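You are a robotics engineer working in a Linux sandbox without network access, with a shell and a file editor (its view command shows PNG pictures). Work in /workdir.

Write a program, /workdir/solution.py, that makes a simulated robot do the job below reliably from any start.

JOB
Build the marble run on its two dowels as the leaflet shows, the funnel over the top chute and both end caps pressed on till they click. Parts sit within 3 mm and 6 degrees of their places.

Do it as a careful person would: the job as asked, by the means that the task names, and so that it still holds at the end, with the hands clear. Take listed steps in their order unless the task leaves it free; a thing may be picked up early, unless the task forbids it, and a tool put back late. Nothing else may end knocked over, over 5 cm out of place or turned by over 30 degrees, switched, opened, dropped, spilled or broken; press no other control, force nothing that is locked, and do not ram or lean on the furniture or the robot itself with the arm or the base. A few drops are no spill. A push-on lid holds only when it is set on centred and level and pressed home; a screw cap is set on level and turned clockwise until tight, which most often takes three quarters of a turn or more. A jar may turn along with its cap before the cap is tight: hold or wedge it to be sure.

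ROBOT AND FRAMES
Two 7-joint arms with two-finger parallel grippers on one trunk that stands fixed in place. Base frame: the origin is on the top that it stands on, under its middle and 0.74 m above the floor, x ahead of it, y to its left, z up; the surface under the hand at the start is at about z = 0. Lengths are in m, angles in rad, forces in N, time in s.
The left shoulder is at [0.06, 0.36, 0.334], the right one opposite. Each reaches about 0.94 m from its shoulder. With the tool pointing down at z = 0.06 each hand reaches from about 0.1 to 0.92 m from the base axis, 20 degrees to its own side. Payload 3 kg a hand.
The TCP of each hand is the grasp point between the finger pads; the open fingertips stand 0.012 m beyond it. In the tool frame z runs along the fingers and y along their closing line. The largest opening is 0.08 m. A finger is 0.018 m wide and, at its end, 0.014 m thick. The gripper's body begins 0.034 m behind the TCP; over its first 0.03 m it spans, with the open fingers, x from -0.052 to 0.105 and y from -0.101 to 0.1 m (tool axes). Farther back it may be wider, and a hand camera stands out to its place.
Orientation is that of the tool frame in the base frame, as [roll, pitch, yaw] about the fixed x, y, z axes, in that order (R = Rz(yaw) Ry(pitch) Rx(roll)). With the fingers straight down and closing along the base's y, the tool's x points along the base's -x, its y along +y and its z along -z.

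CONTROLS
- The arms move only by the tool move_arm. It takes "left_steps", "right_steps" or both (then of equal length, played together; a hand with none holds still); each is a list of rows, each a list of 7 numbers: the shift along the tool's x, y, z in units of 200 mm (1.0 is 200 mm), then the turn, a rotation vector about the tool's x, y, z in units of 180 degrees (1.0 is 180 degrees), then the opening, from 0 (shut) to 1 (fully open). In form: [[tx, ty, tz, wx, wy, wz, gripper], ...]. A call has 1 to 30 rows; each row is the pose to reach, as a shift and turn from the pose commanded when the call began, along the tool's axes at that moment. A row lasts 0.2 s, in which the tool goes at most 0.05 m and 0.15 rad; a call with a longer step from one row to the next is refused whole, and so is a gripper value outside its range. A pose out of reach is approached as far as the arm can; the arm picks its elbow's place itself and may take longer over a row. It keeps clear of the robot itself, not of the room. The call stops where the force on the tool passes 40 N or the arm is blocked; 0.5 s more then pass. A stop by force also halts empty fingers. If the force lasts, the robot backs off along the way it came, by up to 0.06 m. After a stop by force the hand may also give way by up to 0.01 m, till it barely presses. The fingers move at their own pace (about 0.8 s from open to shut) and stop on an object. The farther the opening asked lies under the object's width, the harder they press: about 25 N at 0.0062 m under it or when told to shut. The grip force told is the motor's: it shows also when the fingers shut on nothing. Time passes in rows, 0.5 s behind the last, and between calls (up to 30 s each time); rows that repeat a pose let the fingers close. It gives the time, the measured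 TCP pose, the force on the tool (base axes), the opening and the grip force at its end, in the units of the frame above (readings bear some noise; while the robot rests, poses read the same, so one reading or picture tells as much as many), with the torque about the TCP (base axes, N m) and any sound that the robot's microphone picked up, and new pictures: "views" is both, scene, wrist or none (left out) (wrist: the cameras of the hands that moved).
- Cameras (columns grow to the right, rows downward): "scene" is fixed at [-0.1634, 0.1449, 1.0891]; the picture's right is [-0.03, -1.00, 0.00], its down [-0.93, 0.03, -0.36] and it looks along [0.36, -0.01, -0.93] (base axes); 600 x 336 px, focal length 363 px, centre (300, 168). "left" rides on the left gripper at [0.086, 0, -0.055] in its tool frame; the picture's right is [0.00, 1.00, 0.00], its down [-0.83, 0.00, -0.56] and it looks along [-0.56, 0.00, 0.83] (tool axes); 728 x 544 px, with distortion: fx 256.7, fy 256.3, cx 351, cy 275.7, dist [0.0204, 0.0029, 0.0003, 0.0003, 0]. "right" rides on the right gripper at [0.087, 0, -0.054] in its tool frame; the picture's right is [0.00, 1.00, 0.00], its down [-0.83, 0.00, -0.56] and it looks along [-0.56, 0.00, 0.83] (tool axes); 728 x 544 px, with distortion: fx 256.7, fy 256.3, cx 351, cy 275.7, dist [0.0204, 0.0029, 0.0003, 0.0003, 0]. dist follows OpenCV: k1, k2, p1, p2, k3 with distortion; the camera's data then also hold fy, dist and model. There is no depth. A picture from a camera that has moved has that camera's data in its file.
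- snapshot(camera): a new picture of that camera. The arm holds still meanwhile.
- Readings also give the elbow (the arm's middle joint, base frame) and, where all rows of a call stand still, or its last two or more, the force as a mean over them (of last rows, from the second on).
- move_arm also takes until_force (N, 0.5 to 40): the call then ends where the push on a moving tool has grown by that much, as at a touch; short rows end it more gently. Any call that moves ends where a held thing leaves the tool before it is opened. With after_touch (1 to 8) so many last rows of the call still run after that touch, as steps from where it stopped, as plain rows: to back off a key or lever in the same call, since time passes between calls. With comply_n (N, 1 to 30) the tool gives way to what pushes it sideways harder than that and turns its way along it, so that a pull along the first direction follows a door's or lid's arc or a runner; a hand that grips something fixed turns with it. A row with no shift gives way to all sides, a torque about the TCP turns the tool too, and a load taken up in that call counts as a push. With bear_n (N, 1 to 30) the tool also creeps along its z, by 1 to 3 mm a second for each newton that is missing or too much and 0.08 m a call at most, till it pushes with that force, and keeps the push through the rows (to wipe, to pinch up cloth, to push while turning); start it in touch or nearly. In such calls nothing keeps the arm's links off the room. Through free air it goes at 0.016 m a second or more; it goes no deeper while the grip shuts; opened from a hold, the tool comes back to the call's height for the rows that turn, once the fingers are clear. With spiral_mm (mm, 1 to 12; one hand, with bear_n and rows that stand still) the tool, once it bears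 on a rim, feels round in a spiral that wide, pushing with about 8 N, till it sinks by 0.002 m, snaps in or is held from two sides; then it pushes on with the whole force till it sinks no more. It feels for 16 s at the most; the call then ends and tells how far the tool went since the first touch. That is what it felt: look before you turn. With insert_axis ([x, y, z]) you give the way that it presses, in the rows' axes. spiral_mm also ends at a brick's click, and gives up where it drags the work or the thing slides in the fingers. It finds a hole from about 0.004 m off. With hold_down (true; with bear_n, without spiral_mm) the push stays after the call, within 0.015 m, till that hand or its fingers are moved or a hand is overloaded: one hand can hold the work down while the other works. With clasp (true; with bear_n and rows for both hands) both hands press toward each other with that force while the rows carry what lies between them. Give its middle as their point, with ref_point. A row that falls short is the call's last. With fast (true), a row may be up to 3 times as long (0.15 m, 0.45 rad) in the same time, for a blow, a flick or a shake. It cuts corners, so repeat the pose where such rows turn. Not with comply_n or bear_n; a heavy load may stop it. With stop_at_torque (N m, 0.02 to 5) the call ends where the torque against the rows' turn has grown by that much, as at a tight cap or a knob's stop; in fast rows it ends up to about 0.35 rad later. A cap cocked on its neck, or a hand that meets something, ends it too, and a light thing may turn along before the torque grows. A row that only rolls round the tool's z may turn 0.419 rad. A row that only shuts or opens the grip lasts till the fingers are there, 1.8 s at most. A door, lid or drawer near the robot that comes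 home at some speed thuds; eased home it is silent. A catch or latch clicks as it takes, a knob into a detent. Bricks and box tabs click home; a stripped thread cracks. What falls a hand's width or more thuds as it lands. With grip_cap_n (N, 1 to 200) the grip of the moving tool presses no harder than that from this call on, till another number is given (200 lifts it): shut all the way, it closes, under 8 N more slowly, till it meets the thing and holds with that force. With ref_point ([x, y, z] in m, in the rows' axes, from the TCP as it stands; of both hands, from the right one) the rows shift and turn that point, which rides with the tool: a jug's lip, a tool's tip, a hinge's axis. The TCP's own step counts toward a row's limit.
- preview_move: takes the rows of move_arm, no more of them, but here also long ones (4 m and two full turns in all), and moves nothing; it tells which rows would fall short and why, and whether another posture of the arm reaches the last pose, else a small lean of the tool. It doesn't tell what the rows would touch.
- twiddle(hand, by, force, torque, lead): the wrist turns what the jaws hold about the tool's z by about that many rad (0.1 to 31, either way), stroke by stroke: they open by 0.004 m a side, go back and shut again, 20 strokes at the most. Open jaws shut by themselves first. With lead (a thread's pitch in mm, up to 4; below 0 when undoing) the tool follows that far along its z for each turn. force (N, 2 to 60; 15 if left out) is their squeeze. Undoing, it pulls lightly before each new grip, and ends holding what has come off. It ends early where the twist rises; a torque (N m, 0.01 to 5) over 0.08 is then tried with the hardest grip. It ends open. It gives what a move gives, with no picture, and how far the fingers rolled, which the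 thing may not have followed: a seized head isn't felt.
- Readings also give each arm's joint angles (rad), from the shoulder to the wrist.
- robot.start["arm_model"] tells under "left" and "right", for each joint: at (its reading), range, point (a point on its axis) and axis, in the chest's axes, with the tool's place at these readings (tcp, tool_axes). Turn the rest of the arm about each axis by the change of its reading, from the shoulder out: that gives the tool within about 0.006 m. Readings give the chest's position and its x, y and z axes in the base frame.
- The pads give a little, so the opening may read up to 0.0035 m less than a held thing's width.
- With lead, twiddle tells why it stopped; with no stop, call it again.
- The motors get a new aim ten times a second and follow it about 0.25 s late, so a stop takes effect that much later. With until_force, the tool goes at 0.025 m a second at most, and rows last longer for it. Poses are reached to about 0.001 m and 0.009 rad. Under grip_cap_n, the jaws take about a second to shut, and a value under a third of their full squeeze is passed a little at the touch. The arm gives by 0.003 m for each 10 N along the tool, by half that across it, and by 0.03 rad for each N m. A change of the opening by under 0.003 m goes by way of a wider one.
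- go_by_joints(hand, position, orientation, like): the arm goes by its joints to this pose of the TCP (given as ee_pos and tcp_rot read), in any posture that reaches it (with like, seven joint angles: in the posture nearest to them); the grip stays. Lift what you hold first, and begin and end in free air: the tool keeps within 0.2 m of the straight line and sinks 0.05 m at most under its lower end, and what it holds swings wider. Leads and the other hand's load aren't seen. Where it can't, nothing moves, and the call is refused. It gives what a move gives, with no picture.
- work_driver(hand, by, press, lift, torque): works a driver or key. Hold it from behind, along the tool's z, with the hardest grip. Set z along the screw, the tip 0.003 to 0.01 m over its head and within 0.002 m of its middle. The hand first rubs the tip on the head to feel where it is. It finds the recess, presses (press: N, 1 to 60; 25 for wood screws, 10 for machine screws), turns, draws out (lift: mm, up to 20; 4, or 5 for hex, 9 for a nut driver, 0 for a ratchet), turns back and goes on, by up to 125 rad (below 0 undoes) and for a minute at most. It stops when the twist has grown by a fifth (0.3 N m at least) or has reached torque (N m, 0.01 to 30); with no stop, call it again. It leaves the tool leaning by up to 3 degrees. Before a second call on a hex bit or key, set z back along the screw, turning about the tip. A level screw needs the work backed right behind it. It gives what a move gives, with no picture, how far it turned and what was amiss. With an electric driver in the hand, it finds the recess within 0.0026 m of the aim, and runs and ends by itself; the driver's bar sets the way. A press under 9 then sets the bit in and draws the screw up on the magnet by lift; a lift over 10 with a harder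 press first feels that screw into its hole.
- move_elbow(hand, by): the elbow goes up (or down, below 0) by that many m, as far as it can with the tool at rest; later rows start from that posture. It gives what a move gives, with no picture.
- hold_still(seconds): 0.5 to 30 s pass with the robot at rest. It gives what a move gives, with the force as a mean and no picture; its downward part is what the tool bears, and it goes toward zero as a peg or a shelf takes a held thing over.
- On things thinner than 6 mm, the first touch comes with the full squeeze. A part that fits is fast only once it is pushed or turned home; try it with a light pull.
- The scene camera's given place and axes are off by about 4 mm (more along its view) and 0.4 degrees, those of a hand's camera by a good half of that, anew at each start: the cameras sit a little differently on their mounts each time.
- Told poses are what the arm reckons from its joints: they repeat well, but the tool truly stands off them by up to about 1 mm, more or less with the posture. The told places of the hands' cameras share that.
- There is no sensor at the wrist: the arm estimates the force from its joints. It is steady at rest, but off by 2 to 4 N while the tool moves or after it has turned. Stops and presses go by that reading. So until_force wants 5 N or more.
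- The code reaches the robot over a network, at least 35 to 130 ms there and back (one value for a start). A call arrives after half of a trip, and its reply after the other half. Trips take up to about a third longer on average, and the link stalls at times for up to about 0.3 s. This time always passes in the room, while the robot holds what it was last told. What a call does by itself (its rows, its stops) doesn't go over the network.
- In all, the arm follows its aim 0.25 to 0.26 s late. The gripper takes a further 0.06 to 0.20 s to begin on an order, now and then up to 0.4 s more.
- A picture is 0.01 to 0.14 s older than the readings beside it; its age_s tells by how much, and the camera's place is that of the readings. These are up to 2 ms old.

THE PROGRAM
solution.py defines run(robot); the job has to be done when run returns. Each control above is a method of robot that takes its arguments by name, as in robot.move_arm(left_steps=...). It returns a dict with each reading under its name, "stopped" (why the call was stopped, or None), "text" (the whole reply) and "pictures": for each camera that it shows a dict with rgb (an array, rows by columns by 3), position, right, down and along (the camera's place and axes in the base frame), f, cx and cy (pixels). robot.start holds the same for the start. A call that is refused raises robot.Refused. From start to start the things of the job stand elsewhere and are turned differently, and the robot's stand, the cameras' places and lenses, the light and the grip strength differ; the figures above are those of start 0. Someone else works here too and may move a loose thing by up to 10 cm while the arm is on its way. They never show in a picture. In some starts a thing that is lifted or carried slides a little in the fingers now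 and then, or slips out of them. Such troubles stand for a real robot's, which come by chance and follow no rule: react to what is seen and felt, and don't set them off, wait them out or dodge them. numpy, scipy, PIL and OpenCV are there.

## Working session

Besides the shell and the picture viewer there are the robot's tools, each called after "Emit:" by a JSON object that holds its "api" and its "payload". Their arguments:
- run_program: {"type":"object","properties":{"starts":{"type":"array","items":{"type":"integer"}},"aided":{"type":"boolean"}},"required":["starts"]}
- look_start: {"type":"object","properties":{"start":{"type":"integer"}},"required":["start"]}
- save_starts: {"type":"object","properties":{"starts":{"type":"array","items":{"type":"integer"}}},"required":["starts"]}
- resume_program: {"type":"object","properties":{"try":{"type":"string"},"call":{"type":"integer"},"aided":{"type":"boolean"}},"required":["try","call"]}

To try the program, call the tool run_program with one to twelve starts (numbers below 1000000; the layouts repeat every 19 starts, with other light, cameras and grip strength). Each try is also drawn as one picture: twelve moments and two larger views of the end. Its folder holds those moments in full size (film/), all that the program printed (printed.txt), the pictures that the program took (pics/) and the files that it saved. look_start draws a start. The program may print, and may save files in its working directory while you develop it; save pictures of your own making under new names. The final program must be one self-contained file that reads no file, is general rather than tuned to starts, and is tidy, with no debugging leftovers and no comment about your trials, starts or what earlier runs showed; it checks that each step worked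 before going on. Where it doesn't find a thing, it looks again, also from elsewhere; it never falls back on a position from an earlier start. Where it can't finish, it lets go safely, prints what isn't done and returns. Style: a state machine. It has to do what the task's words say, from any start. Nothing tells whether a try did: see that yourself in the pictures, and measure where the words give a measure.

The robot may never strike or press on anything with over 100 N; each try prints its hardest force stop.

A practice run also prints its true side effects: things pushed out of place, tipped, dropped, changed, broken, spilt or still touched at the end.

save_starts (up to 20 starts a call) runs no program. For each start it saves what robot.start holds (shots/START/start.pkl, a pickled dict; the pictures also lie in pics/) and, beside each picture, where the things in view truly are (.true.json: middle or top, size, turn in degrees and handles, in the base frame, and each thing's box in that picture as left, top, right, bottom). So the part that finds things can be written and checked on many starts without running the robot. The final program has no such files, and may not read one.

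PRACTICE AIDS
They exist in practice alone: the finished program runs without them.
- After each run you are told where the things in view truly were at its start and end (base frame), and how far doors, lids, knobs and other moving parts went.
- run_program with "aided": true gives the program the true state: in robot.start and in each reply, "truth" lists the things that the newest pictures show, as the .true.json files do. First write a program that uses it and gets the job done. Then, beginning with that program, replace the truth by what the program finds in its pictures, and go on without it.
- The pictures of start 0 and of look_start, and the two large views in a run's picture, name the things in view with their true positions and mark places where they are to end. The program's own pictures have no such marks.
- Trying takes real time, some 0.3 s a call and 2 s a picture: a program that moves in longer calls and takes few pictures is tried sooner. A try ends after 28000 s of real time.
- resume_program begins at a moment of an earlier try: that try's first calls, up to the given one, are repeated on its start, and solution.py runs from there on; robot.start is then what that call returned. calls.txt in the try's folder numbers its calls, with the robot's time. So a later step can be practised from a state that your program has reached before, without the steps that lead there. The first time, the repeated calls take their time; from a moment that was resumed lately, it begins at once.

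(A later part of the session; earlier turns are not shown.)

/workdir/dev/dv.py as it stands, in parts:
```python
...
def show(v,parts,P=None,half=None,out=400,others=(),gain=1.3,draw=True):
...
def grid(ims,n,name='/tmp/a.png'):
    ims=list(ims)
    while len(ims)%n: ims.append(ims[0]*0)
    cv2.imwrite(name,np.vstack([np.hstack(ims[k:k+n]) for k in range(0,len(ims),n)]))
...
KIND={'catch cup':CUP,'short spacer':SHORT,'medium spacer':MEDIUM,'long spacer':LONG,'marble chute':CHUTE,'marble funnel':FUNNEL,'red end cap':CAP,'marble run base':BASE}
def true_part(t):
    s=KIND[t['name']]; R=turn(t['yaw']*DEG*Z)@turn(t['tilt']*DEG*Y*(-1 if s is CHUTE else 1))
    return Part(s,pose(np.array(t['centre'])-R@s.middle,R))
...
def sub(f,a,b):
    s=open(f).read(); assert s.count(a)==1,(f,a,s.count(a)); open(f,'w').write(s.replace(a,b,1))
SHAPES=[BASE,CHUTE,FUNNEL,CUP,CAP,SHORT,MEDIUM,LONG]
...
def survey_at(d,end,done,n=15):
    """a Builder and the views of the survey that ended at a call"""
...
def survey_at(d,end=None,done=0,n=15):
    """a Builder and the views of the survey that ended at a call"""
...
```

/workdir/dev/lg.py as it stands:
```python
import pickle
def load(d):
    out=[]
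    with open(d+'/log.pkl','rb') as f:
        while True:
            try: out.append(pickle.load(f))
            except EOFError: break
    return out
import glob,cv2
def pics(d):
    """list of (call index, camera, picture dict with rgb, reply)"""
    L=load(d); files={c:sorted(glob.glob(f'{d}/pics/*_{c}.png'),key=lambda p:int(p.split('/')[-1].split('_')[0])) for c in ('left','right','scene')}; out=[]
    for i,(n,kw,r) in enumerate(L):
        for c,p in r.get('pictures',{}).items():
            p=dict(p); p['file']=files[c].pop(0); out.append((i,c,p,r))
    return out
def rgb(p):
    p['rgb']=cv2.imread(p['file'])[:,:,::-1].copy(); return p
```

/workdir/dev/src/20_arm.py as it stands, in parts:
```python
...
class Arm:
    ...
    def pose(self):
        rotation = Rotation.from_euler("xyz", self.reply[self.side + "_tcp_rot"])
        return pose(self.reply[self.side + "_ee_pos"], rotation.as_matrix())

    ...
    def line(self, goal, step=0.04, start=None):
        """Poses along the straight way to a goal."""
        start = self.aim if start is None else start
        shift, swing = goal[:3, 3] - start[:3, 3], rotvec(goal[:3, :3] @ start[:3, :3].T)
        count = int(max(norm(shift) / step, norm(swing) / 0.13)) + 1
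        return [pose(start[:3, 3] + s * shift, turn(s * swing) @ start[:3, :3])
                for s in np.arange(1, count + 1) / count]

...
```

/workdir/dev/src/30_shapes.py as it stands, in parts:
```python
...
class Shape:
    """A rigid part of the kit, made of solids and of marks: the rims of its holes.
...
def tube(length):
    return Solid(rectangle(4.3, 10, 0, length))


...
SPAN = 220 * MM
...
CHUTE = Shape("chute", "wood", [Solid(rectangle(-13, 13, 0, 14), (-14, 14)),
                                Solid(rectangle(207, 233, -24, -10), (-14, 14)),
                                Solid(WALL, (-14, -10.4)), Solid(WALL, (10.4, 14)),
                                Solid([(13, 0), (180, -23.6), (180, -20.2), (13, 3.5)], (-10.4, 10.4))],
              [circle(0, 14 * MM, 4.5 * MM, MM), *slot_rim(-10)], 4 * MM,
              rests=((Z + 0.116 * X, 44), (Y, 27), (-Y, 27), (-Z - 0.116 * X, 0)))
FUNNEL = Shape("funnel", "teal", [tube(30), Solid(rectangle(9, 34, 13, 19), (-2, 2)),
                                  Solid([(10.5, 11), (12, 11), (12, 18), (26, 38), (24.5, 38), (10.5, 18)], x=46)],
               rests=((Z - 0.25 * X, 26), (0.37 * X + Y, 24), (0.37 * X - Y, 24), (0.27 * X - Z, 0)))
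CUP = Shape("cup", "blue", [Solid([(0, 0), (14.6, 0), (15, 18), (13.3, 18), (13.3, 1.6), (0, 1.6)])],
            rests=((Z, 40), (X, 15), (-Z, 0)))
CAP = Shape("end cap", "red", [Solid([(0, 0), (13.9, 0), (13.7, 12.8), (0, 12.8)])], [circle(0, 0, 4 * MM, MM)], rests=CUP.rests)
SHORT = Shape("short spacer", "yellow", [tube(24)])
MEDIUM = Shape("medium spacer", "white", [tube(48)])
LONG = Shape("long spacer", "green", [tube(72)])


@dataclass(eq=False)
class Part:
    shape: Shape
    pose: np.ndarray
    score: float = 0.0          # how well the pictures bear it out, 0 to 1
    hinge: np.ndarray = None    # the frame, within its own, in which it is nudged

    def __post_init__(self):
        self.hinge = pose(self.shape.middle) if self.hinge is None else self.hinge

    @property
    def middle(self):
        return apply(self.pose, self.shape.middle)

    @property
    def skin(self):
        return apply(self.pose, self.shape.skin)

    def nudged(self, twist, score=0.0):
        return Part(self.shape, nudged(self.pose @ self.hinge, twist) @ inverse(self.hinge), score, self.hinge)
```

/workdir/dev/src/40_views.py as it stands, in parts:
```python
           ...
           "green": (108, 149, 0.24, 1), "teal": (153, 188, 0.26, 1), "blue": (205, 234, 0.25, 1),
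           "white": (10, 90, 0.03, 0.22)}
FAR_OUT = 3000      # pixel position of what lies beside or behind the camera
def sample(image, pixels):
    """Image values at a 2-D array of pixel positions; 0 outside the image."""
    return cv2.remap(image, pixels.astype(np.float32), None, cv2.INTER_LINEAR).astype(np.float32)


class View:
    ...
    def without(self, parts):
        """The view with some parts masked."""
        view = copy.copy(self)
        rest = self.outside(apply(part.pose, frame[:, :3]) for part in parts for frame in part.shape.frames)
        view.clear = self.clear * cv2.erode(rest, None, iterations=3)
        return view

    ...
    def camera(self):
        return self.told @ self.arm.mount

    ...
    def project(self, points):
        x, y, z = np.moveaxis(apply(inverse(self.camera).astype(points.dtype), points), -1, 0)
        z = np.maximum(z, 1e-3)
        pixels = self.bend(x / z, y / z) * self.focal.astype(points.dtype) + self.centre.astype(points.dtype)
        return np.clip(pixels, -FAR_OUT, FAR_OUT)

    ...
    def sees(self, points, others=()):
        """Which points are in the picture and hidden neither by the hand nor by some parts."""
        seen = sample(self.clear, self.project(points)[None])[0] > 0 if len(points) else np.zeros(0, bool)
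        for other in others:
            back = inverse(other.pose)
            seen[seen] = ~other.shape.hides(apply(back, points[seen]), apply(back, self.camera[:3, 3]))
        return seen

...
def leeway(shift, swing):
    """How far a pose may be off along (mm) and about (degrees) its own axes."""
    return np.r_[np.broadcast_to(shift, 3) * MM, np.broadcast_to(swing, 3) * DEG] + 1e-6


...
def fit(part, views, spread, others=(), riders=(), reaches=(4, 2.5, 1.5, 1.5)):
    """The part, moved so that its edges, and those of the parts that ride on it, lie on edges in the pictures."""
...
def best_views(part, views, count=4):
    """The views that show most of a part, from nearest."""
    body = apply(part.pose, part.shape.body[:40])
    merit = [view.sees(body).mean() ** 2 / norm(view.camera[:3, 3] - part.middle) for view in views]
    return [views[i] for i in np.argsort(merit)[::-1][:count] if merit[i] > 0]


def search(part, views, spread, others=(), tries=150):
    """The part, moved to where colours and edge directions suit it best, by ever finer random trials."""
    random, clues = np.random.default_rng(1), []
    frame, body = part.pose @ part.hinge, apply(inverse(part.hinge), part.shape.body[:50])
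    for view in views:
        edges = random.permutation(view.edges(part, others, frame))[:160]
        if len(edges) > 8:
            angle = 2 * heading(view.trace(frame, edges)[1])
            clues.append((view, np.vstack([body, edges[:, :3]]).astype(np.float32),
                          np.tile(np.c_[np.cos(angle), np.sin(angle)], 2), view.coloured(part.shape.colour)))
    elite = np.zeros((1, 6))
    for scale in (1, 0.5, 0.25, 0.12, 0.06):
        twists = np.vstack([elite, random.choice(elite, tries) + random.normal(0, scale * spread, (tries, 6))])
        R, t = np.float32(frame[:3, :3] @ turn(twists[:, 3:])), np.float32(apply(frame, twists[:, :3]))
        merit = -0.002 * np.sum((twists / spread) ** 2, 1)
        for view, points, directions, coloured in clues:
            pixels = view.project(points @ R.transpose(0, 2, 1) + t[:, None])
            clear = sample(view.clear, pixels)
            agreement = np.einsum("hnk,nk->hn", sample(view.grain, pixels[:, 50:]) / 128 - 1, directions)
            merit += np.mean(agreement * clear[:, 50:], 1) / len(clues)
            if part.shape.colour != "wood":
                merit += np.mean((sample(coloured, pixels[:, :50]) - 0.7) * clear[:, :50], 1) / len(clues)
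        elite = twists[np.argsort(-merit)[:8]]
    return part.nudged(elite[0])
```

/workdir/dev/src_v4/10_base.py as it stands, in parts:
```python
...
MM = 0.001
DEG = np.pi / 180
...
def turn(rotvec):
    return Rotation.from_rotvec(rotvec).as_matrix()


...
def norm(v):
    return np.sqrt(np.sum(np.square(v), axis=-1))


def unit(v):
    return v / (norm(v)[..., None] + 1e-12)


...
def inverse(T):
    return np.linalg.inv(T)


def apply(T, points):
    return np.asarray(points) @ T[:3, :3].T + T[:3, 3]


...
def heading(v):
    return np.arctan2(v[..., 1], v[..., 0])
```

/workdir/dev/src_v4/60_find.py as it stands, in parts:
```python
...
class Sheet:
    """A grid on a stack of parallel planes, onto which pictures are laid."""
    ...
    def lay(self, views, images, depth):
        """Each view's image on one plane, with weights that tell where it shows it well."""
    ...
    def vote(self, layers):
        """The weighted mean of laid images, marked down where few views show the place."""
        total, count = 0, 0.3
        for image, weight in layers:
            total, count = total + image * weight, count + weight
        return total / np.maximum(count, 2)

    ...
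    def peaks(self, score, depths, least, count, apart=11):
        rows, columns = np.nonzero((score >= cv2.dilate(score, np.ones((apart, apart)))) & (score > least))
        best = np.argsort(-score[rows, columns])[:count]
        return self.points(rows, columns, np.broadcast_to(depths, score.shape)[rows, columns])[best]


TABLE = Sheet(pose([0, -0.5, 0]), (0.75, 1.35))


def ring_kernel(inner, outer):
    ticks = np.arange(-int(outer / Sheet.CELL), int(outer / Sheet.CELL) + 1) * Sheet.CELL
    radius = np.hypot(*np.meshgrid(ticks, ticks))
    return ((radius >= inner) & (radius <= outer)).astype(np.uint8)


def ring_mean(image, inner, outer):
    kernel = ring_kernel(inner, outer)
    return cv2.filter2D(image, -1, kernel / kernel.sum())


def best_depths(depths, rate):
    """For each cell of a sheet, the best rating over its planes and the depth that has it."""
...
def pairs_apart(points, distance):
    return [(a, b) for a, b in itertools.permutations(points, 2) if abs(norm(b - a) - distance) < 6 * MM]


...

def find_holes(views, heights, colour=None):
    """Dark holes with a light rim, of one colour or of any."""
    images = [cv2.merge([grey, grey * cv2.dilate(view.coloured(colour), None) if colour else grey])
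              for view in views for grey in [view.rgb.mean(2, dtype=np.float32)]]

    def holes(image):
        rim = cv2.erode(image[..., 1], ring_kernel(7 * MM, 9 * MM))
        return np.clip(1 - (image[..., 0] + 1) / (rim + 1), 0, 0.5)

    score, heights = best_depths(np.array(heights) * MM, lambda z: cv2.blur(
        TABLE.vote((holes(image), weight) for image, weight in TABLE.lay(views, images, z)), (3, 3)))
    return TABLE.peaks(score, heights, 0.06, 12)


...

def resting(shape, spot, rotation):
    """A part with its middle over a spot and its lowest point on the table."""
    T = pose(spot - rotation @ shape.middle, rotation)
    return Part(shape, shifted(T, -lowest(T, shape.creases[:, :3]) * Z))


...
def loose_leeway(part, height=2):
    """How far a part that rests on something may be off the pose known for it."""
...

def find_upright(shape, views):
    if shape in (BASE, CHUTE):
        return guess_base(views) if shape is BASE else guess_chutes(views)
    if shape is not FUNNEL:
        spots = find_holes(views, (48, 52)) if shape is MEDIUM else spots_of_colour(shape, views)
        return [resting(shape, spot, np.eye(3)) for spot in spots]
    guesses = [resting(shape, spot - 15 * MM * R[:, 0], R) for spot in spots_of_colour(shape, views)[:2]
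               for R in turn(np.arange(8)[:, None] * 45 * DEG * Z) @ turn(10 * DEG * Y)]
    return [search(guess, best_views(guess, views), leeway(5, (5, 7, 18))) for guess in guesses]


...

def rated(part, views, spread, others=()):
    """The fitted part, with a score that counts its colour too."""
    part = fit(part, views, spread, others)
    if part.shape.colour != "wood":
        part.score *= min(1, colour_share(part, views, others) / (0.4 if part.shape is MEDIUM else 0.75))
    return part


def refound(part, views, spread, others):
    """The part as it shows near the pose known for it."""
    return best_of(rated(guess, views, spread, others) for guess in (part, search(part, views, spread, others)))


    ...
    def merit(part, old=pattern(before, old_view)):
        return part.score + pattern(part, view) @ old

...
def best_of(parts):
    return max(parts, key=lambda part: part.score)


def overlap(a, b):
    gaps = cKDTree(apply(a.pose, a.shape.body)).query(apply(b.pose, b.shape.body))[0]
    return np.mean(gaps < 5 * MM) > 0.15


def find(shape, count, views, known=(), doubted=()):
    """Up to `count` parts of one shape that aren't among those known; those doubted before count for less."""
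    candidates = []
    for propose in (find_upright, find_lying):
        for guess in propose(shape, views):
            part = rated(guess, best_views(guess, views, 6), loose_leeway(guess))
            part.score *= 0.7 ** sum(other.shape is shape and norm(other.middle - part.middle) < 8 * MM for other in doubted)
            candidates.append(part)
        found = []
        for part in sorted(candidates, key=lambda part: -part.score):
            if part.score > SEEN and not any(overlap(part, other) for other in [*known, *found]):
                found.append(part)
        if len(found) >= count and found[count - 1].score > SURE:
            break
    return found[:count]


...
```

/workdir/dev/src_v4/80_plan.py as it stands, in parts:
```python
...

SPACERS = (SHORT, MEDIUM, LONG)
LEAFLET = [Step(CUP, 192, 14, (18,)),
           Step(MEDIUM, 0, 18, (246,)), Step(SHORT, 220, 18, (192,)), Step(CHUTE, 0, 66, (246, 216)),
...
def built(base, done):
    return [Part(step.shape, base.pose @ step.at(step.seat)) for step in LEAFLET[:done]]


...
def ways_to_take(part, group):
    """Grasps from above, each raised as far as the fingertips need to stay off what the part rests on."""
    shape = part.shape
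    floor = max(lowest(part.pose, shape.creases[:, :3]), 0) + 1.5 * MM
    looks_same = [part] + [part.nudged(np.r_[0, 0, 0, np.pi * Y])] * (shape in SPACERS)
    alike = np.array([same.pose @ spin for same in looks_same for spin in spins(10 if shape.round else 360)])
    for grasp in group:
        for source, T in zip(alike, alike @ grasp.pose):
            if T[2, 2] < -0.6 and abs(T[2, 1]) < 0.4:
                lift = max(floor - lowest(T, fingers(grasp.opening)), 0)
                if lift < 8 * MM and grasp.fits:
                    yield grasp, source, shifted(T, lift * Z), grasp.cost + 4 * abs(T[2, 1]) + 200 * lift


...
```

View /tmp/a.png

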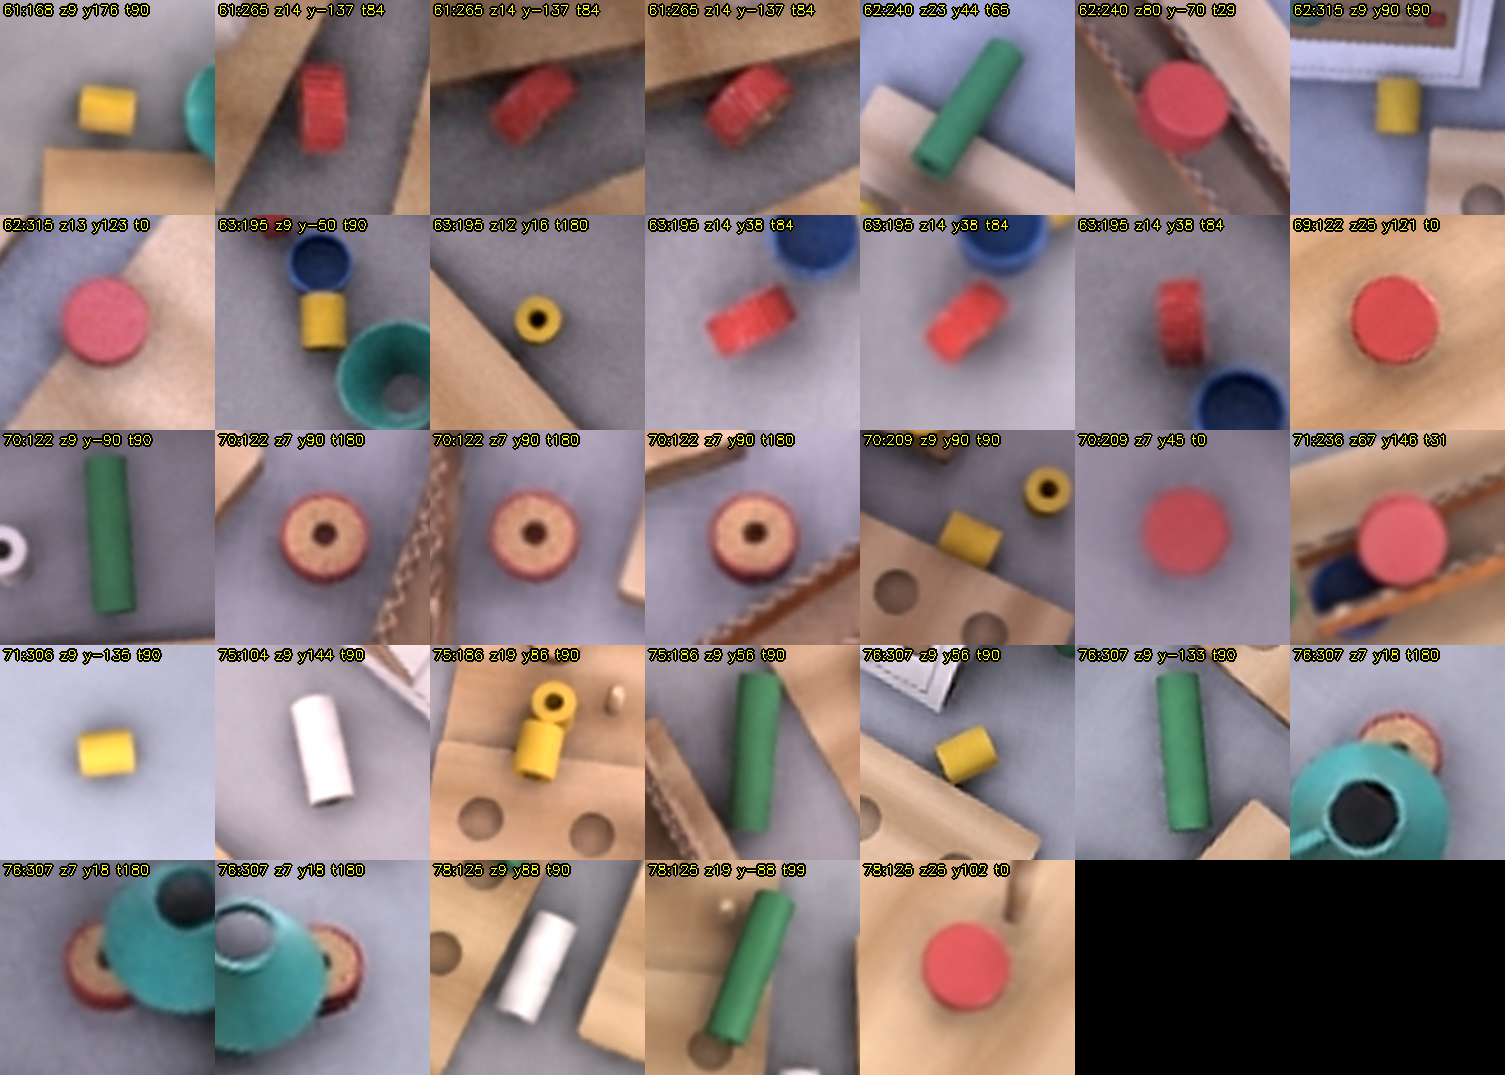

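```bash
cd /workdir/dev; python - <<'E'
from dv import sub
f='src/60_find.py'
s=open(f).read()
a=s.index('def find_holes'); b=s.index('def resting')
s=s[:a]+'''def find_holes(views, heights, count, colour=None):
    """Dark holes with a light rim, of one colour or of any."""
    images = [cv2.merge([grey, grey * cv2.dilate(view.coloured(colour), None) if colour else grey])
              for view in views for grey in [view.rgb.mean(2, dtype=np.float32)]]

    def holes(image):
        rim = cv2.erode(image[..., 1], ring_kernel(7 * MM, 9 * MM))
        return np.clip(1 - (image[..., 0] + 1) / (rim + 1), 0, 0.5)

    def votes(z):
        return cv2.blur(TABLE.vote((holes(image), weight) for image, weight in TABLE.lay(views, images, z)), (3, 3))

    return TABLE.peaks(*best_depths(np.array(heights) * MM, votes), 0.06, count)


def spots_of_colour(colour, views, heights, count, radius=9):
    """Places where all views show a colour, and less of it round about."""
    images = [cv2.morphologyEx(view.coloured(colour), cv2.MORPH_CLOSE, None, iterations=8 if colour == "red" else 1)
              for view in views]

    def contrast(z):
        votes = TABLE.vote(TABLE.lay(views, images, z))
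        return ring_mean(votes, 0, radius * MM) - ring_mean(votes, (radius + 12) * MM, (radius + 24) * MM)

    return TABLE.peaks(*best_depths(np.array(heights) * MM, contrast), 0.2, count, 15)


def aligned(shape, own, found, rolls):
    """Parts with two of their own points (mm) laid along two points found, rolled by some angles about that line."""
    def frame(a, b):
        return pose((a + b) / 2, turn(heading(b - a) * Z) @ turn(-np.arcsin(unit(b - a)[2]) * Y))

    return [Part(shape, frame(*found) @ pose(rotation=turn(roll * DEG * X)) @ inverse(frame(*np.array(own) * MM)))
            for roll in rolls]


def chutes_by_holes(views, heights, rolls):
    """A chute shows as two holes a known distance apart; in bright light their wood may have no colour."""
    holes = list(find_holes(views, heights, 12, "wood"))
    holes += [hole for hole in find_holes(views, heights, 30) if all(norm(hole - other) > 8 * MM for other in holes)]
    return [part for pair in pairs_apart(holes, np.hypot(SPAN, 24 * MM))
            for part in aligned(CHUTE, [(0, 0, 7), (220, 0, -17)], np.array(pair) - 7 * MM * Z, rolls)]


def chutes_by_walls(views):
    """One on its side shows an orange wall."""
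    spots = spots_of_colour("orange", views, range(26, 100, 6), 20, 7)
    pairs = [(a, b) for a, b in itertools.permutations(spots, 2) if 0.1 < norm(b - a) < 0.2]
    pairs.sort(key=lambda pair: -np.sum(cdist(spots, np.linspace(*pair)).min(1) < 8 * MM) - norm(pair[1] - pair[0]))
    return [part for pair in pairs[:6]
            for part in aligned(CHUTE, [(13, 0, 10), (207, 0, -16)], np.array(pair) - 14 * MM * Z, (90, -90))]


'''+s[b:]
a=s.index('def find_upright'); b=s.index('def rated')
s=s[:a]+'''def searched(part, views, spread):
    return search(part, best_views(part, views), spread)


def foremost(parts, count):
    return sorted(parts, key=lambda part: -part.score)[:count]


def guess_upright(shape, views):
    """Where a part may stand as it is laid out."""
    if shape is CHUTE:
        return chutes_by_holes(views, range(10, 80, 4), [0])
    if shape is FUNNEL:
        return [searched(resting(shape, spot - 15 * MM * R[:, 0], R), views, leeway(5, (5, 7, 18)))
                for spot in spots_of_colour(shape.colour, views, [24], 2, 20)
                for R in turn(np.arange(8)[:, None] * 45 * DEG * Z) @ turn(10 * DEG * Y)]
    spots = find_holes(views, (48, 52), 12) if shape is MEDIUM else spots_of_colour(shape.colour, views, [12], 12)
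    return [resting(shape, spot, np.eye(3)) for spot in spots]


def guess_fallen(shape, views):
    """Where a part may lie, any way up and on top of anything."""
    heights, guesses = range(8, 240 if shape in (CAP, FUNNEL) else 160, 7), []
    if shape is CHUTE:
        return [searched(part, views, leeway(2, (15, 1, 1))) for part in
                chutes_by_holes(views, range(6, 150, 4), (0, 35, -35, 180, 145, -145))] \\
            + [searched(part, views, leeway((15, 4, 3), (10, 2, 3))) for part in chutes_by_walls(views)]
    if shape is FUNNEL:
        for spot in spots_of_colour(shape.colour, views, heights, 2, 20):
            hinge = pose(np.array([38, 0, 25]) * MM)
            parts = [Part(shape, pose(spot, R) @ inverse(hinge), hinge=hinge) for R in Rotation.create_group("I").as_matrix()]
            for count, swing in ((8, 20), (3, 10)):
                parts = foremost((searched(part, views, leeway(swing / 4, swing)) for part in parts), count)
            guesses += parts
        return guesses
    attitudes = [(turn(yaw * DEG * Z) @ turn(tilt * DEG * Y), (18 * np.sin(tilt * DEG), 12 * (tilt % 90 > 0), 0))
                 for tilt in (0, 30, 62, 90) + (118, 150, 180) * (shape not in SPACERS)
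                 for yaw in range(0, 360, 45 if 45 < tilt < 135 else 90 if tilt % 180 else 360)]
    for spot in spots_of_colour(shape.colour, views, heights, 6):
        shift = (4, 4, max(4, 0.25 * shape.high[2] / MM))
        guesses += foremost((searched(Part(shape, pose(spot - R @ shape.middle, R)), views, leeway(shift, swing))
                             for R, swing in attitudes), 6)
    return guesses


def colour_share(part, views, others):
    """How much of a part has its colour in a typical view. The underside of a cap must not: it is cork."""
    body, shares, wrong = part.shape.body[:80], [], [np.zeros(5)]
    for view in views:
        eye = apply(inverse(part.pose), view.camera[:3, 3])
        cork = (norm(body + (eye - body) * body[:, 2:] / (body[:, 2:] - eye[2])) < 12 * MM) & (part.shape is CAP and eye[2] < 0)
        points = apply(part.pose, body)
        seen, coloured = view.sees(points, others), sample(view.coloured(part.shape.colour), view.project(points)[None])[0]
        shares += [coloured[seen & ~cork].mean()] if np.sum(seen & ~cork) > 10 else []
        wrong.append(coloured[seen & cork])
    return np.median(shares or [0]) * (1 - np.concatenate(wrong).mean())


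'''+s[b:]
s=s.replace('(find_upright, find_lying)','(guess_upright, guess_fallen)')
open(f,'w').write(s)
sub('src/40_views.py','''        elite = twists[np.argsort(-merit)[:8]]
    return part.nudged(elite[0])''','''        elite = twists[np.argsort(-merit)[:8]]
    return part.nudged(elite[0], merit.max())''')
sub('src/80_plan.py','SPACERS = (SHORT, MEDIUM, LONG)\n','')
sub('src/30_shapes.py','''LONG = Shape("long spacer", "green", [tube(72)])
''','''LONG = Shape("long spacer", "green", [tube(72)])
SPACERS = (SHORT, MEDIUM, LONG)
''')
E
cat > t30.py <<'E'
# all candidates of the fallen search in the drop surveys
from dv import *
import sys
S=pickle.load(open('cache/drops.pkl','rb'))
def tilt(p): return np.arccos(np.clip(p.pose[2,2],-1,1))/DEG
only=os.environ.get('SH')
for i in map(int,sys.argv[1:]):
    d,e,k=S[i]; b,vs=survey_at(d,e,k); base=[true_part(t) for t in b.truth if 'base' in t['name']][0]; stack=built(base,k)
    for v in vs: v.colours,v.grain
    vs=[v.without(stack) for v in vs]; print('==',i,d,e,k)
    for shape in SHAPES[1:]:
        if only and shape.name[:2] not in only.split(','): continue
        T=[]
        for t in b.truth:
            if KIND[t['name']] is shape and all(norm(t['centre']-p.middle)>.006 for p in stack) and all(norm(t['centre']-u['centre'])>.004 for u in T): T.append(t)
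        if not T: continue
        t0=time.time(); C=[]
        for j,prop in enumerate((guess_upright,guess_fallen)):
            for g in prop(shape,vs): p=rated(g,best_views(g,vs,6),loose_leeway(g)); p.j=j; C.append(p)
        F=[]
        for p in foremost(C,999):
            if p.score>.1 and not any(overlap(p,o) for o in F): F.append(p)
        o=f'{shape.name[:6]:6s} {time.time()-t0:3.0f}s'
        for t in T:
            m=[p for p in F if norm(p.middle-t['centre'])<(.02 if shape is FUNNEL else .012)]
            if m:
                p=m[0]; F.remove(p); dt=tilt(p)-t['tilt']
                if shape in SPACERS: dt=min(dt,180-tilt(p)-t['tilt'],key=abs)
                up=max([q.score for q in C if q.j==0 and overlap(q,p)]+[0]); err=norm(p.middle-t['centre'])/MM
                o+=f" | t{t['tilt']} {p.score:.2f}/{up:.2f} e{err:.0f} d{dt:.0f}"+('!!' if abs(dt)>10 else '')
            else: o+=f" | t{t['tilt']} MISSED {t['centre']*1000}"
        print(o,' false',[f'{p.score:.2f}{np.round(p.middle/MM).astype(int)}' for p in F[:1]],flush=True)
E
timeout 570 ./two.sh t30.py 0 1 2 3 4 5
```

```text
== 0 020_start61 168 3
Traceback (most recent call last):
  File "/workdir/dev/t30.py", line 19, in <module>
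    for g in prop(shape,vs): p=rated(g,best_views(g,vs,6),loose_leeway(g)); p.j=j; C.append(p)
             ~~~~^^^^^^^^^^
  File "/workdir/dev/src/60_find.py", line 176, in guess_fallen
    + [searched(part, views, leeway((15, 4, 3), (10, 2, 3))) for part in chutes_by_walls(views)]
                                                                         ~~~~~~~~~~~~~~~^^^^^^^
  File "/workdir/dev/src/60_find.py", line 120, in chutes_by_walls
    spots = spots_of_colour("orange", views, range(26, 100, 6), 20, 7)
  File "/workdir/dev/src/60_find.py", line 91, in spots_of_colour
    images = [cv2.morphologyEx(view.coloured(colour), cv2.MORPH_CLOSE, None, iterations=8 if colour == "red" else 1)
                               ~~~~~~~~~~~~~^^^^^^^^
  File "/workdir/dev/src/40_views.py", line 64, in coloured
    return np.float32(self.colours & sum(1 << list(COLOURS).index(name) for name in names) > 0)
                                     ~~~^^^^^^^^^^^^^^^^^^^^^^^^^^^^^^^^^^^^^^^^^^^^^^^^^^
  File "/workdir/dev/src/40_views.py", line 64, in <genexpr>
    return np.float32(self.colours & sum(1 << list(COLOURS).index(name) for name in names) > 0)
                                              ~~~~~~~~~~~~~~~~~~~^^^^^^
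ValueError: 'orange' is not in list
== 3 020_start62 315 6
Traceback (most recent call last):
  File "/workdir/dev/t30.py", line 19, in <module>
    for g in prop(shape,vs): p=rated(g,best_views(g,vs,6),loose_leeway(g)); p.j=j; C.append(p)
             ~~~~^^^^^^^^^^
  File "/workdir/dev/src/60_find.py", line 176, in guess_fallen
    + [searched(part, views, leeway((15, 4, 3), (10, 2, 3))) for part in chutes_by_walls(views)]
                                                                         ~~~~~~~~~~~~~~~^^^^^^^
  File "/workdir/dev/src/60_find.py", line 120, in chutes_by_walls
    spots = spots_of_colour("orange", views, range(26, 100, 6), 20, 7)
  File "/workdir/dev/src/60_find.py", line 91, in spots_of_colour
    images = [cv2.morphologyEx(view.coloured(colour), cv2.MORPH_CLOSE, None, iterations=8 if colour == "red" else 1)
                               ~~~~~~~~~~~~~^^^^^^^^
  File "/workdir/dev/src/40_views.py", line 64, in coloured
    return np.float32(self.colours & sum(1 << list(COLOURS).index(name) for name in names) > 0)
                                     ~~~^^^^^^^^^^^^^^^^^^^^^^^^^^^^^^^^^^^^^^^^^^^^^^^^^^
  File "/workdir/dev/src/40_views.py", line 64, in <genexpr>
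    return np.float32(self.colours & sum(1 << list(COLOURS).index(name) for name in names) > 0)
                                              ~~~~~~~~~~~~~~~~~~~^^^^^^
ValueError: 'orange' is not in list
```

```bash
cd /workdir/dev; python - <<'E'
from dv import *
b,vs=survey_at('020_start62',315,6); t=[t for t in b.truth if t['tilt']==92][0]
P=t['centre']+[0,0,.014]+np.linspace(-.06,.06,30)[:,None]*(turn(t['yaw']*DEG*Z)@X)
for v in vs:
    s=v.sees(P)
    if s.sum()>20:
        c=sample(v.rgb,v.project(P[s])[None])/v.arm.grey; print(np.median(cv2.cvtColor(c,cv2.COLOR_RGB2HSV)[0],0),end=' ')
E
```

```text
[26.04  0.71  1.48] [25.41  0.71  1.34] [25.89  0.71  1.39] [26.26  0.71  1.57] [26.51  0.74  1.56] [26.79  0.74  1.66] [26.32  0.74  1.62] [26.3   0.74  1.61] [25.9   0.74  1.47] [25.93  0.75  1.37] [25.45  0.72  1.35] 
```

```bash
cd /workdir/dev; python - <<'E'
from dv import sub
sub('src/40_views.py','''           "white": (10, 90, 0.03, 0.22)}''','''           "white": (10, 90, 0.03, 0.22), "orange": (15, 37, 0.56, 1)}''')
E
timeout 570 ./two.sh t30.py 0 1 2 3 4 5
```

```text
== 0 020_start61 168 3
chute   44s | t0 0.58/0.58 e1 d0 | t0 0.49/0.49 e1 d0 | t17 0.54/0.54 e1 d-1  false ['0.27[379 315  83]']
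funnel  10s | t14 0.58/0.58 e1 d1  false []
end ca   8s | t0 0.35/0.25 e4 d96!! | t0 0.75/0.75 e1 d0  false ['0.35[ 384 -489   13]']
short    6s | t0 0.67/0.67 e1 d0 | t90 0.59/0.25 e1 d-1  false ['0.16[ 452 -409   26]']
long s   7s | t0 0.75/0.74 e1 d0 | t0 0.77/0.77 e1 d0  false ['0.53[ 456 -526   17]']
== 1 020_start61 265 3
chute   53s | t8 0.51/0.51 e1 d0 | t0 0.49/0.48 e1 d0 | t17 0.52/0.51 e1 d-0  false ['0.21[374 280  29]']
funnel   9s | t63 0.50/0.19 e1 d-0  false []
end ca   8s | t0 MISSED [250. 145.   7.] | t84 0.39/0.31 e1 d3  false ['0.34[ 340 -507    9]']
short    6s | t0 0.65/0.64 e1 d0 | t90 0.55/0.23 e1 d-0  false ['0.17[ 452 -409   29]']
long s   7s | t0 0.71/0.71 e1 d0 | t0 0.48/0.32 e1 d0  false ['0.47[ 276 -492   18]']
== 2 020_start62 240 6
chute   44s | t7 0.59/0.59 e1 d0 | t0 0.56/0.56 e1 d1  false ['0.40[ 394 -409   12]']
funnel   9s | t35 0.52/0.52 e1 d1  false []
end ca   6s | t29 MISSED [368.  27.  80.] | t0 0.79/0.79 e1 d0  false ['0.63[ 329 -435  237]']
short    6s | t0 0.69/0.69 e1 d0  false ['0.25[ 455 -463   24]']
long s   6s | t65 0.50/0.07 e1 d1  false ['0.35[ 320 -510   27]']
== 3 020_start62 315 6
chute   51s | t7 0.58/0.58 e1 d-0 | t92 0.62/0.00 e1 d-3  false ['0.34[369 284   7]']
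funnel  10s | t35 0.54/0.54 e1 d1  false []
end ca   6s | t28 MISSED [367.  26.  80.] | t0 0.71/0.71 e1 d3  false ['0.76[ 343 -468  245]']
short    6s | t90 0.46/0.20 e1 d0  false ['0.17[ 456 -466   19]']
long s   6s | t66 0.45/0.09 e1 d-0  false ['0.43[ 407 -513   25]']
== 4 020_start63 116 0
chute   47s | t9 0.54/0.54 e1 d0 | t0 0.51/0.51 e0 d0 | t169 0.63/0.45 e1 d-0  false ['0.29[316 275   0]']
funnel   9s | t19 0.63/0.63 e1 d1  false []
cup      8s | t0 0.72/0.65 e0 d180!!  false ['0.17[ 0  3 98]']
end ca   8s | t0 0.71/0.70 e1 d1 | t0 0.77/0.77 e0 d0  false ['0.63[ 334 -408  246]']
short    6s | t0 0.70/0.70 e0 d0 | t0 0.75/0.74 e1 d1 | t0 0.73/0.73 e1 d2  false ['0.13[ 279 -411   23]']
medium   7s | t0 0.74/0.74 e0 d0  false ['0.46[ 531 -127   12]']
long s   7s | t0 0.78/0.39 e1 d0 | t0 0.69/0.69 e1 d0  false ['0.45[ 276 -493   18]']
== 5 020_start63 195 0
chute   41s | t9 0.52/0.51 e0 d0 | t0 0.52/0.48 e0 d0 | t169 0.64/0.44 e1 d-0  false ['0.26[315 275  13]']
funnel   9s | t19 0.62/0.62 e1 d0  false ['0.30[221 -81  18]']
cup      7s | t0 0.61/0.57 e1 d180!!  false ['0.25[ 687 -497  125]']
end ca   8s | t0 0.70/0.70 e1 d6 | t84 0.42/0.28 e1 d-0  false ['0.36[ 346 -489   11]']
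short    5s | t0 0.69/0.68 e0 d0 | t90 0.46/0.19 e2 d-5 | t180 0.67/0.67 e1 d-0  false ['0.15[ 279 -412   22]']
medium   7s | t0 0.75/0.75 e0 d0  false ['0.46[ 532 -133    9]']
long s   6s | t0 0.81/0.39 e1 d0 | t0 0.68/0.68 e1 d0  false ['0.53[ 276 -522   17]']
```

```bash
cd /workdir/dev; python - <<'E'
from dv import sub
f='src/60_find.py'
s=open(f).read()
a=s.index('def colour_share'); b=s.index('def refound')
s=s[:a]+'''def colour_match(part, views, others):
    """How well a part shows its colour in a typical view. The underside of a cap must not: it is cork."""
    body, shares, wrong = part.shape.body[:80], [], [np.zeros(5)]
    points = apply(part.pose, body)
    for view in views:
        eye = apply(inverse(part.pose), view.camera[:3, 3])
        cork = norm(body + (eye - body) * body[:, 2:] / (body[:, 2:] - eye[2])) < 12 * MM * (part.shape is CAP and eye[2] < 0)
        seen, coloured = view.sees(points, others), sample(view.coloured(part.shape.colour), view.project(points)[None])[0]
        shares += [coloured[seen & ~cork].mean()] if np.sum(seen & ~cork) > 10 else []
        wrong.append(coloured[seen & cork])
    return min(1, np.median(shares or [0]) / (0.4 if part.shape is MEDIUM else 0.75)) * (1 - np.concatenate(wrong).mean())


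def colour_spill(part, view):
    """How much of a band round a part has its colour too."""
    outside = cv2.erode(view.outside(part.hulls), None, iterations=2)
    return cv2.mean(view.coloured(part.shape.colour), outside - cv2.erode(outside, None, iterations=5))[0]


def rated(part, views, spread, others=()):
    """The fitted part, with a score that counts its colour too. A cup's plain bottom is easier to match than its inside."""
    part = fit(part, views, spread, others)
    if part.shape.colour != "wood":
        part.score *= colour_match(part, views, others) * (0.88 + 0.12 * part.pose[2, 2] if part.shape is CUP else 1)
    return part


'''+s[b:]
a=s.index('def find(')
s=s[:a]+'''def alike(a, b):
    return a.shape is b.shape and norm(a.middle - b.middle) < 8 * MM and a.pose[:3, 2] @ b.pose[:3, 2] > 0.8


def find(shape, count, views, known=(), doubted=()):
    """Up to `count` parts of one shape that aren't among those known; those doubted before count for less."""
    views, candidates = [view.without([part for part in known if part.shape is shape]) for view in views], []
    for propose in (guess_upright, guess_fallen):
        for guess in propose(shape, views):
            some = best_views(guess, views, 6)
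            part = rated(guess, some, loose_leeway(guess))
            part.score *= min(1, len(some) / 3) * 0.7 ** sum(alike(part, other) for other in doubted)
            if part.score > SEEN and shape is not CHUTE:
                part.score *= 1 - np.median([colour_spill(part, view) for view in some]) ** 1.5
            candidates.append(part)
        found = []
        for part in foremost(candidates, None):
            if part.score > SEEN and not any(overlap(part, other) for other in [*known, *found]):
                found.append(part)
        if len(found) >= count and found[count - 1].score > SOUND:
            break
        candidates = [replace(part, score=1.1 * part.score) for part in found]
    return found[:count]
'''
s=s.replace('''TABLE = Sheet(pose([0, -0.5, 0]), (0.75, 1.35))
''','''TABLE = Sheet(pose([0, -0.5, 0]), (0.75, 1.35))
SEEN, FAIR, SOUND = 0.2, 0.3, 0.45      # scores of fitted parts
''')
s=s.replace('range(10, 80, 4), [0])','range(10, 80, 4), (0, 180))')
s=s.replace('''        return [searched(part, views, leeway(2, (15, 1, 1))) for part in
                chutes_by_holes(views, range(6, 150, 4), (0, 35, -35, 180, 145, -145))] \\
            + [searched(part, views, leeway((15, 4, 3), (10, 2, 3))) for part in chutes_by_walls(views)]
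''','''        parts = chutes_by_holes(views, range(6, 150, 4), (0, 35, -35, 180, 145, -145))
        return foremost((searched(part, views, leeway(2, (15, 1, 1))) for part in parts), 30) \\
            + [searched(part, views, leeway((15, 4, 3), (10, 2, 3))) for part in chutes_by_walls(views)]
''')
s=s.replace('np.maximum(count, 2)','np.maximum(count, 3)').replace('views, heights, 6):','views, heights, 8):')
open(f,'w').write(s)
sub('src/30_shapes.py','''    def nudged(self, twist, score''','''    @property
    def hulls(self):
        return [apply(self.pose, frame[:, :3]) for frame in self.shape.frames]

    @property
    def flipped(self):
        return self.nudged(np.r_[0, 0, 0, np.pi * Y])

    def nudged(self, twist, score''')
sub('src/80_plan.py','[part.nudged(np.r_[0, 0, 0, np.pi * Y])]','[part.flipped]')
sub('src/40_views.py','''        rest = self.outside(apply(part.pose, frame[:, :3]) for part in parts for frame in part.shape.frames)
        view.clear = self.clear * cv2.erode(rest, None, iterations=3)
''','''        view.colours, view.grain = self.colours, self.grain
        view.clear = self.clear * cv2.erode(self.outside(hull for part in parts for hull in part.hulls), None, iterations=3)
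''')
E
cat > t30.py <<'E'
# find() on recorded surveys; FULL=1 asks for one part more than there is
from dv import *
import sys
S=pickle.load(open('cache/drops.pkl','rb'))
def tilt(p): return np.arccos(np.clip(p.pose[2,2],-1,1))/DEG
only=os.environ.get('SH'); full=int(os.environ.get('FULL',0))
for i in sys.argv[1:]:
    d,e,k=S[int(i)] if i.isdigit() else (os.path.basename(i),None,0); b,vs=survey_at(d,e,k); base=[true_part(t) for t in b.truth if 'base' in t['name']][0]; stack=built(base,k)
    o=f'{i[-2:]} {d[-2:]}:{e}'; t0=time.time()
    for shape in SHAPES[1:]:
        if only and shape.name[:2] not in only.split(','): continue
        T=[]
        for t in b.truth:
            if KIND[t['name']] is shape and all(norm(t['centre']-p.middle)>.006 for p in stack) and all(norm(t['centre']-u['centre'])>.004 for u in T): T.append(t)
        if not T: continue
        F=find(shape,len(T)+2*full,vs,stack); o+=f' |{shape.name[:2]}'
        for t in T:
            m=[p for p in F if norm(p.middle-t['centre'])<(.02 if shape is FUNNEL else .012)]
            if m:
                p=m[0]; F.remove(p); dt=tilt(p)-t['tilt']
                if shape in SPACERS: dt=min(dt,180-tilt(p)-t['tilt'],key=abs)
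                err=norm(p.middle-t['centre'])/MM
                o+=f" {p.score*100:.0f}"+(f"(t{t['tilt']} e{err:.0f} d{dt:.0f})!!" if abs(dt)>7 or err>3 else '')
            else: o+=f" MISSED t{t['tilt']} {t['centre']*1000}"
        o+=''.join(f' F{p.score*100:.0f}'+(str(np.round(p.middle/MM).astype(int)) if p.score>.35 else '') for p in F[:1])
    print(o,f'{time.time()-t0:.0f}s',flush=True)
E
FULL=1 timeout 1500 ./two.sh t30.py $(seq 0 17)
```

```text
Still running in the background as job /tmp/bash_jobs.1000/de667fc0a319 (pid 7623).
```

```bash
cat /tmp/bash_jobs.1000/de667fc0a319/stdout
```

```text
0 61:168 |ch 63 54 59 F25 |fu 63 |en 35(t0 e4 d96)!! 82 F28 |sh 74 59 |lo 82 85 F34 68s
1 61:265 |ch 56 53 57 |fu 50 |en 23(t0 e7 d84)!! 30(t84 e4 d-84)!! F24 |sh 71 55 |lo 78 57 F37[ 368 -465   22] 69s
2 62:240 |ch 65 62 F40[ 394 -409   12] |fu 57 |en 61 87 F22 |sh 76 F24 |lo 42 F27 64s
3 62:315 |ch 64 62 F30 |fu 59 |en 58 78 |sh 46 |lo 41 F36[ 366 -514   24] 67s
4 63:116 |ch 60 56 69 F23 |fu 69 |cu 72 |en 77 84 F24 |sh 77 82 81 |me 75 F40[ 531 -127   12] |lo 78 76 F33 81s
5 63:195 |ch 56 53 71 F22 |fu 68 F29 |cu 63 |en 77 35(t84 e1 d-55)!! F26 |sh 75 46 74 |me 73 F42[ 532 -133    9] |lo 81 75 F38[ 368 -465   21] 79s
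6 69:122 |ch 62 MISSED t0 [369. 283.  34.] 57 F35 |fu 58 |cu 72 |en 79 68 F24 |sh 81 83 78 F20 |me 80 F40[ 534 -120   21] |lo 80 89 F34 76s
7 69:213 |ch 61 MISSED t0 [369. 283.  34.] 56 F22 |fu 59 |cu 73 |en 85 68 F42[ 342 -446  249] |sh 80 82 82 |me 71 F45[ 539 -129    7] |lo 78 89 F37[ 454 -491   17] 76s
8 70:122 |ch 58 55(t0 e3 d1)!! 53(t0 e3 d0)!! F36[354 264   6] |fu 70 |cu 78 |en 28 85 F25 |sh 75 79 84 |me 60 F38[535 -86  18] |lo 59 72 F35[ 366 -465   23] 80s
9 70:209 |ch 62 63 60 F37[354 268   5] |fu 69 |cu 49 |en 28 75 F25 |sh 53 62 75 |me 67 F43[ 538 -128    7] |lo 59(t90 e3 d-1)!! 71 F39[ 365 -466   21] 80s
10 71:236 |ch 50 52 F29 |fu 52 |en 85 60 F22 |sh 81 F21 |lo 80 F25 63s
11 71:306 |ch 54 60 F32 |fu 56 |en 86 55 |sh 54 |lo 87 F35 70s
12 75:104 |ch 62 58 58 F27 |fu 65 |cu 72 |en 78 84 F29 |sh 81 81 79 |me 68 F41[ 542 -133   10] |lo 87 78 F34 87s
13 75:186 |ch 66 49 51 F23 |fu 53 |cu 70 |en 73 85 F34 |sh 43 66 78 |me 72 F43[ 542 -140    9] |lo 57 76 F38[ 365 -465   21] 82s
14 76:307 |ch 69 59 F25 |fu MISSED t180 [423.  50.  37.] F22 |en 87 MISSED t180 [460.  54.   7.] F29 |sh 85 49 |lo 76 66 F41[ 368 -415   22] 67s
15 78:125 |ch 62 63 60 F30 |fu 61 |cu 40(t0 e1 d174)!! F22 |en 78 65 F29 |sh 77 61 78 |me 52 F37[ 533 -127   11] |lo 52 89 F33 80s
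16 78:206 |ch 64 53 60 F24 |fu 62 |cu 49 |en 34(t0 e4 d20)!! 67 F42[362 128  11] |sh MISSED t0 [478.  63.  12.] 42 60 |me 48 F42[ 533 -133   10] |lo MISSED t99 [ 325. -145.   19.] 86 F37[ 363 -466   20] 81s
Traceback (most recent call last):
  File "/workdir/dev/t30.py", line 8, in <module>
    d,e,k=S[int(i)] if i.isdigit() else (os.path.basename(i),None,0); b,vs=survey_at(d,e,k); base=[true_part(t) for t in b.truth if 'base' in t['name']][0]; stack=built(base,k)
          ~^^^^^^^^
IndexError: list index out of range
```

```bash
cd /workdir/dev; cat > x.py <<'E'
from dv import *
S=pickle.load(open('cache/drops.pkl','rb')); ims=[]
def tilt(p): return np.arccos(np.clip(p.pose[2,2],-1,1))/DEG
for i,shape,tl in ((1,CAP,84),(5,CAP,84),(14,FUNNEL,180),(8,CAP,180)):
    b,vs=survey_at(*S[i]); t=[t for t in b.truth if KIND[t['name']] is shape and t['tilt']==tl][0]; R=[]
    for g in guess_fallen(shape,vs):
        if norm(g.middle-t['centre'])<.04:
            some=best_views(g,vs,6); p=fit(g,some,loose_leeway(g)); c=colour_match(p,some,()); print(i,f'search {g.score:.2f} tilt {tilt(p):.0f} fit {p.score:.2f} col {c:.2f} err {norm(p.middle-t["centre"])/MM:.0f}'); p.score*=c; R.append(p)
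    p=best_of(R); ims+=[show(v,[p],out=230,gain=1.1) for v in best_views(p,vs,6)]
grid(ims,6)
E
python x.py
```

```text
1 search 0.79 tilt 90 fit 0.40 col 0.21 err 1
1 search 0.77 tilt 90 fit 0.42 col 0.67 err 1
1 search 0.73 tilt 88 fit 0.41 col 0.70 err 1
1 search 0.72 tilt 96 fit 0.37 col 0.19 err 1
1 search 0.72 tilt 91 fit 0.41 col 0.22 err 1
1 search 0.69 tilt 91 fit 0.42 col 0.20 err 1
5 search 1.02 tilt 84 fit 0.57 col 0.50 err 1
5 search 0.98 tilt 95 fit 0.50 col 0.06 err 1
5 search 0.92 tilt 84 fit 0.57 col 0.56 err 1
5 search 0.89 tilt 96 fit 0.51 col 0.07 err 1
5 search 0.78 tilt 95 fit 0.52 col 0.07 err 1
5 search 0.76 tilt 29 fit 0.35 col 1.00 err 1
14 search 0.33 tilt 57 fit 0.23 col 1.00 err 40
8 search 0.38 tilt 0 fit 0.57 col 0.11 err 2
8 search 0.36 tilt 13 fit 0.57 col 0.14 err 4
8 search 0.33 tilt 13 fit 0.56 col 0.14 err 5
8 search 0.31 tilt 10 fit 0.56 col 0.16 err 5
8 search 0.30 tilt 5 fit 0.57 col 0.16 err 4
8 search 0.28 tilt 180 fit 0.55 col 0.51 err 2
```

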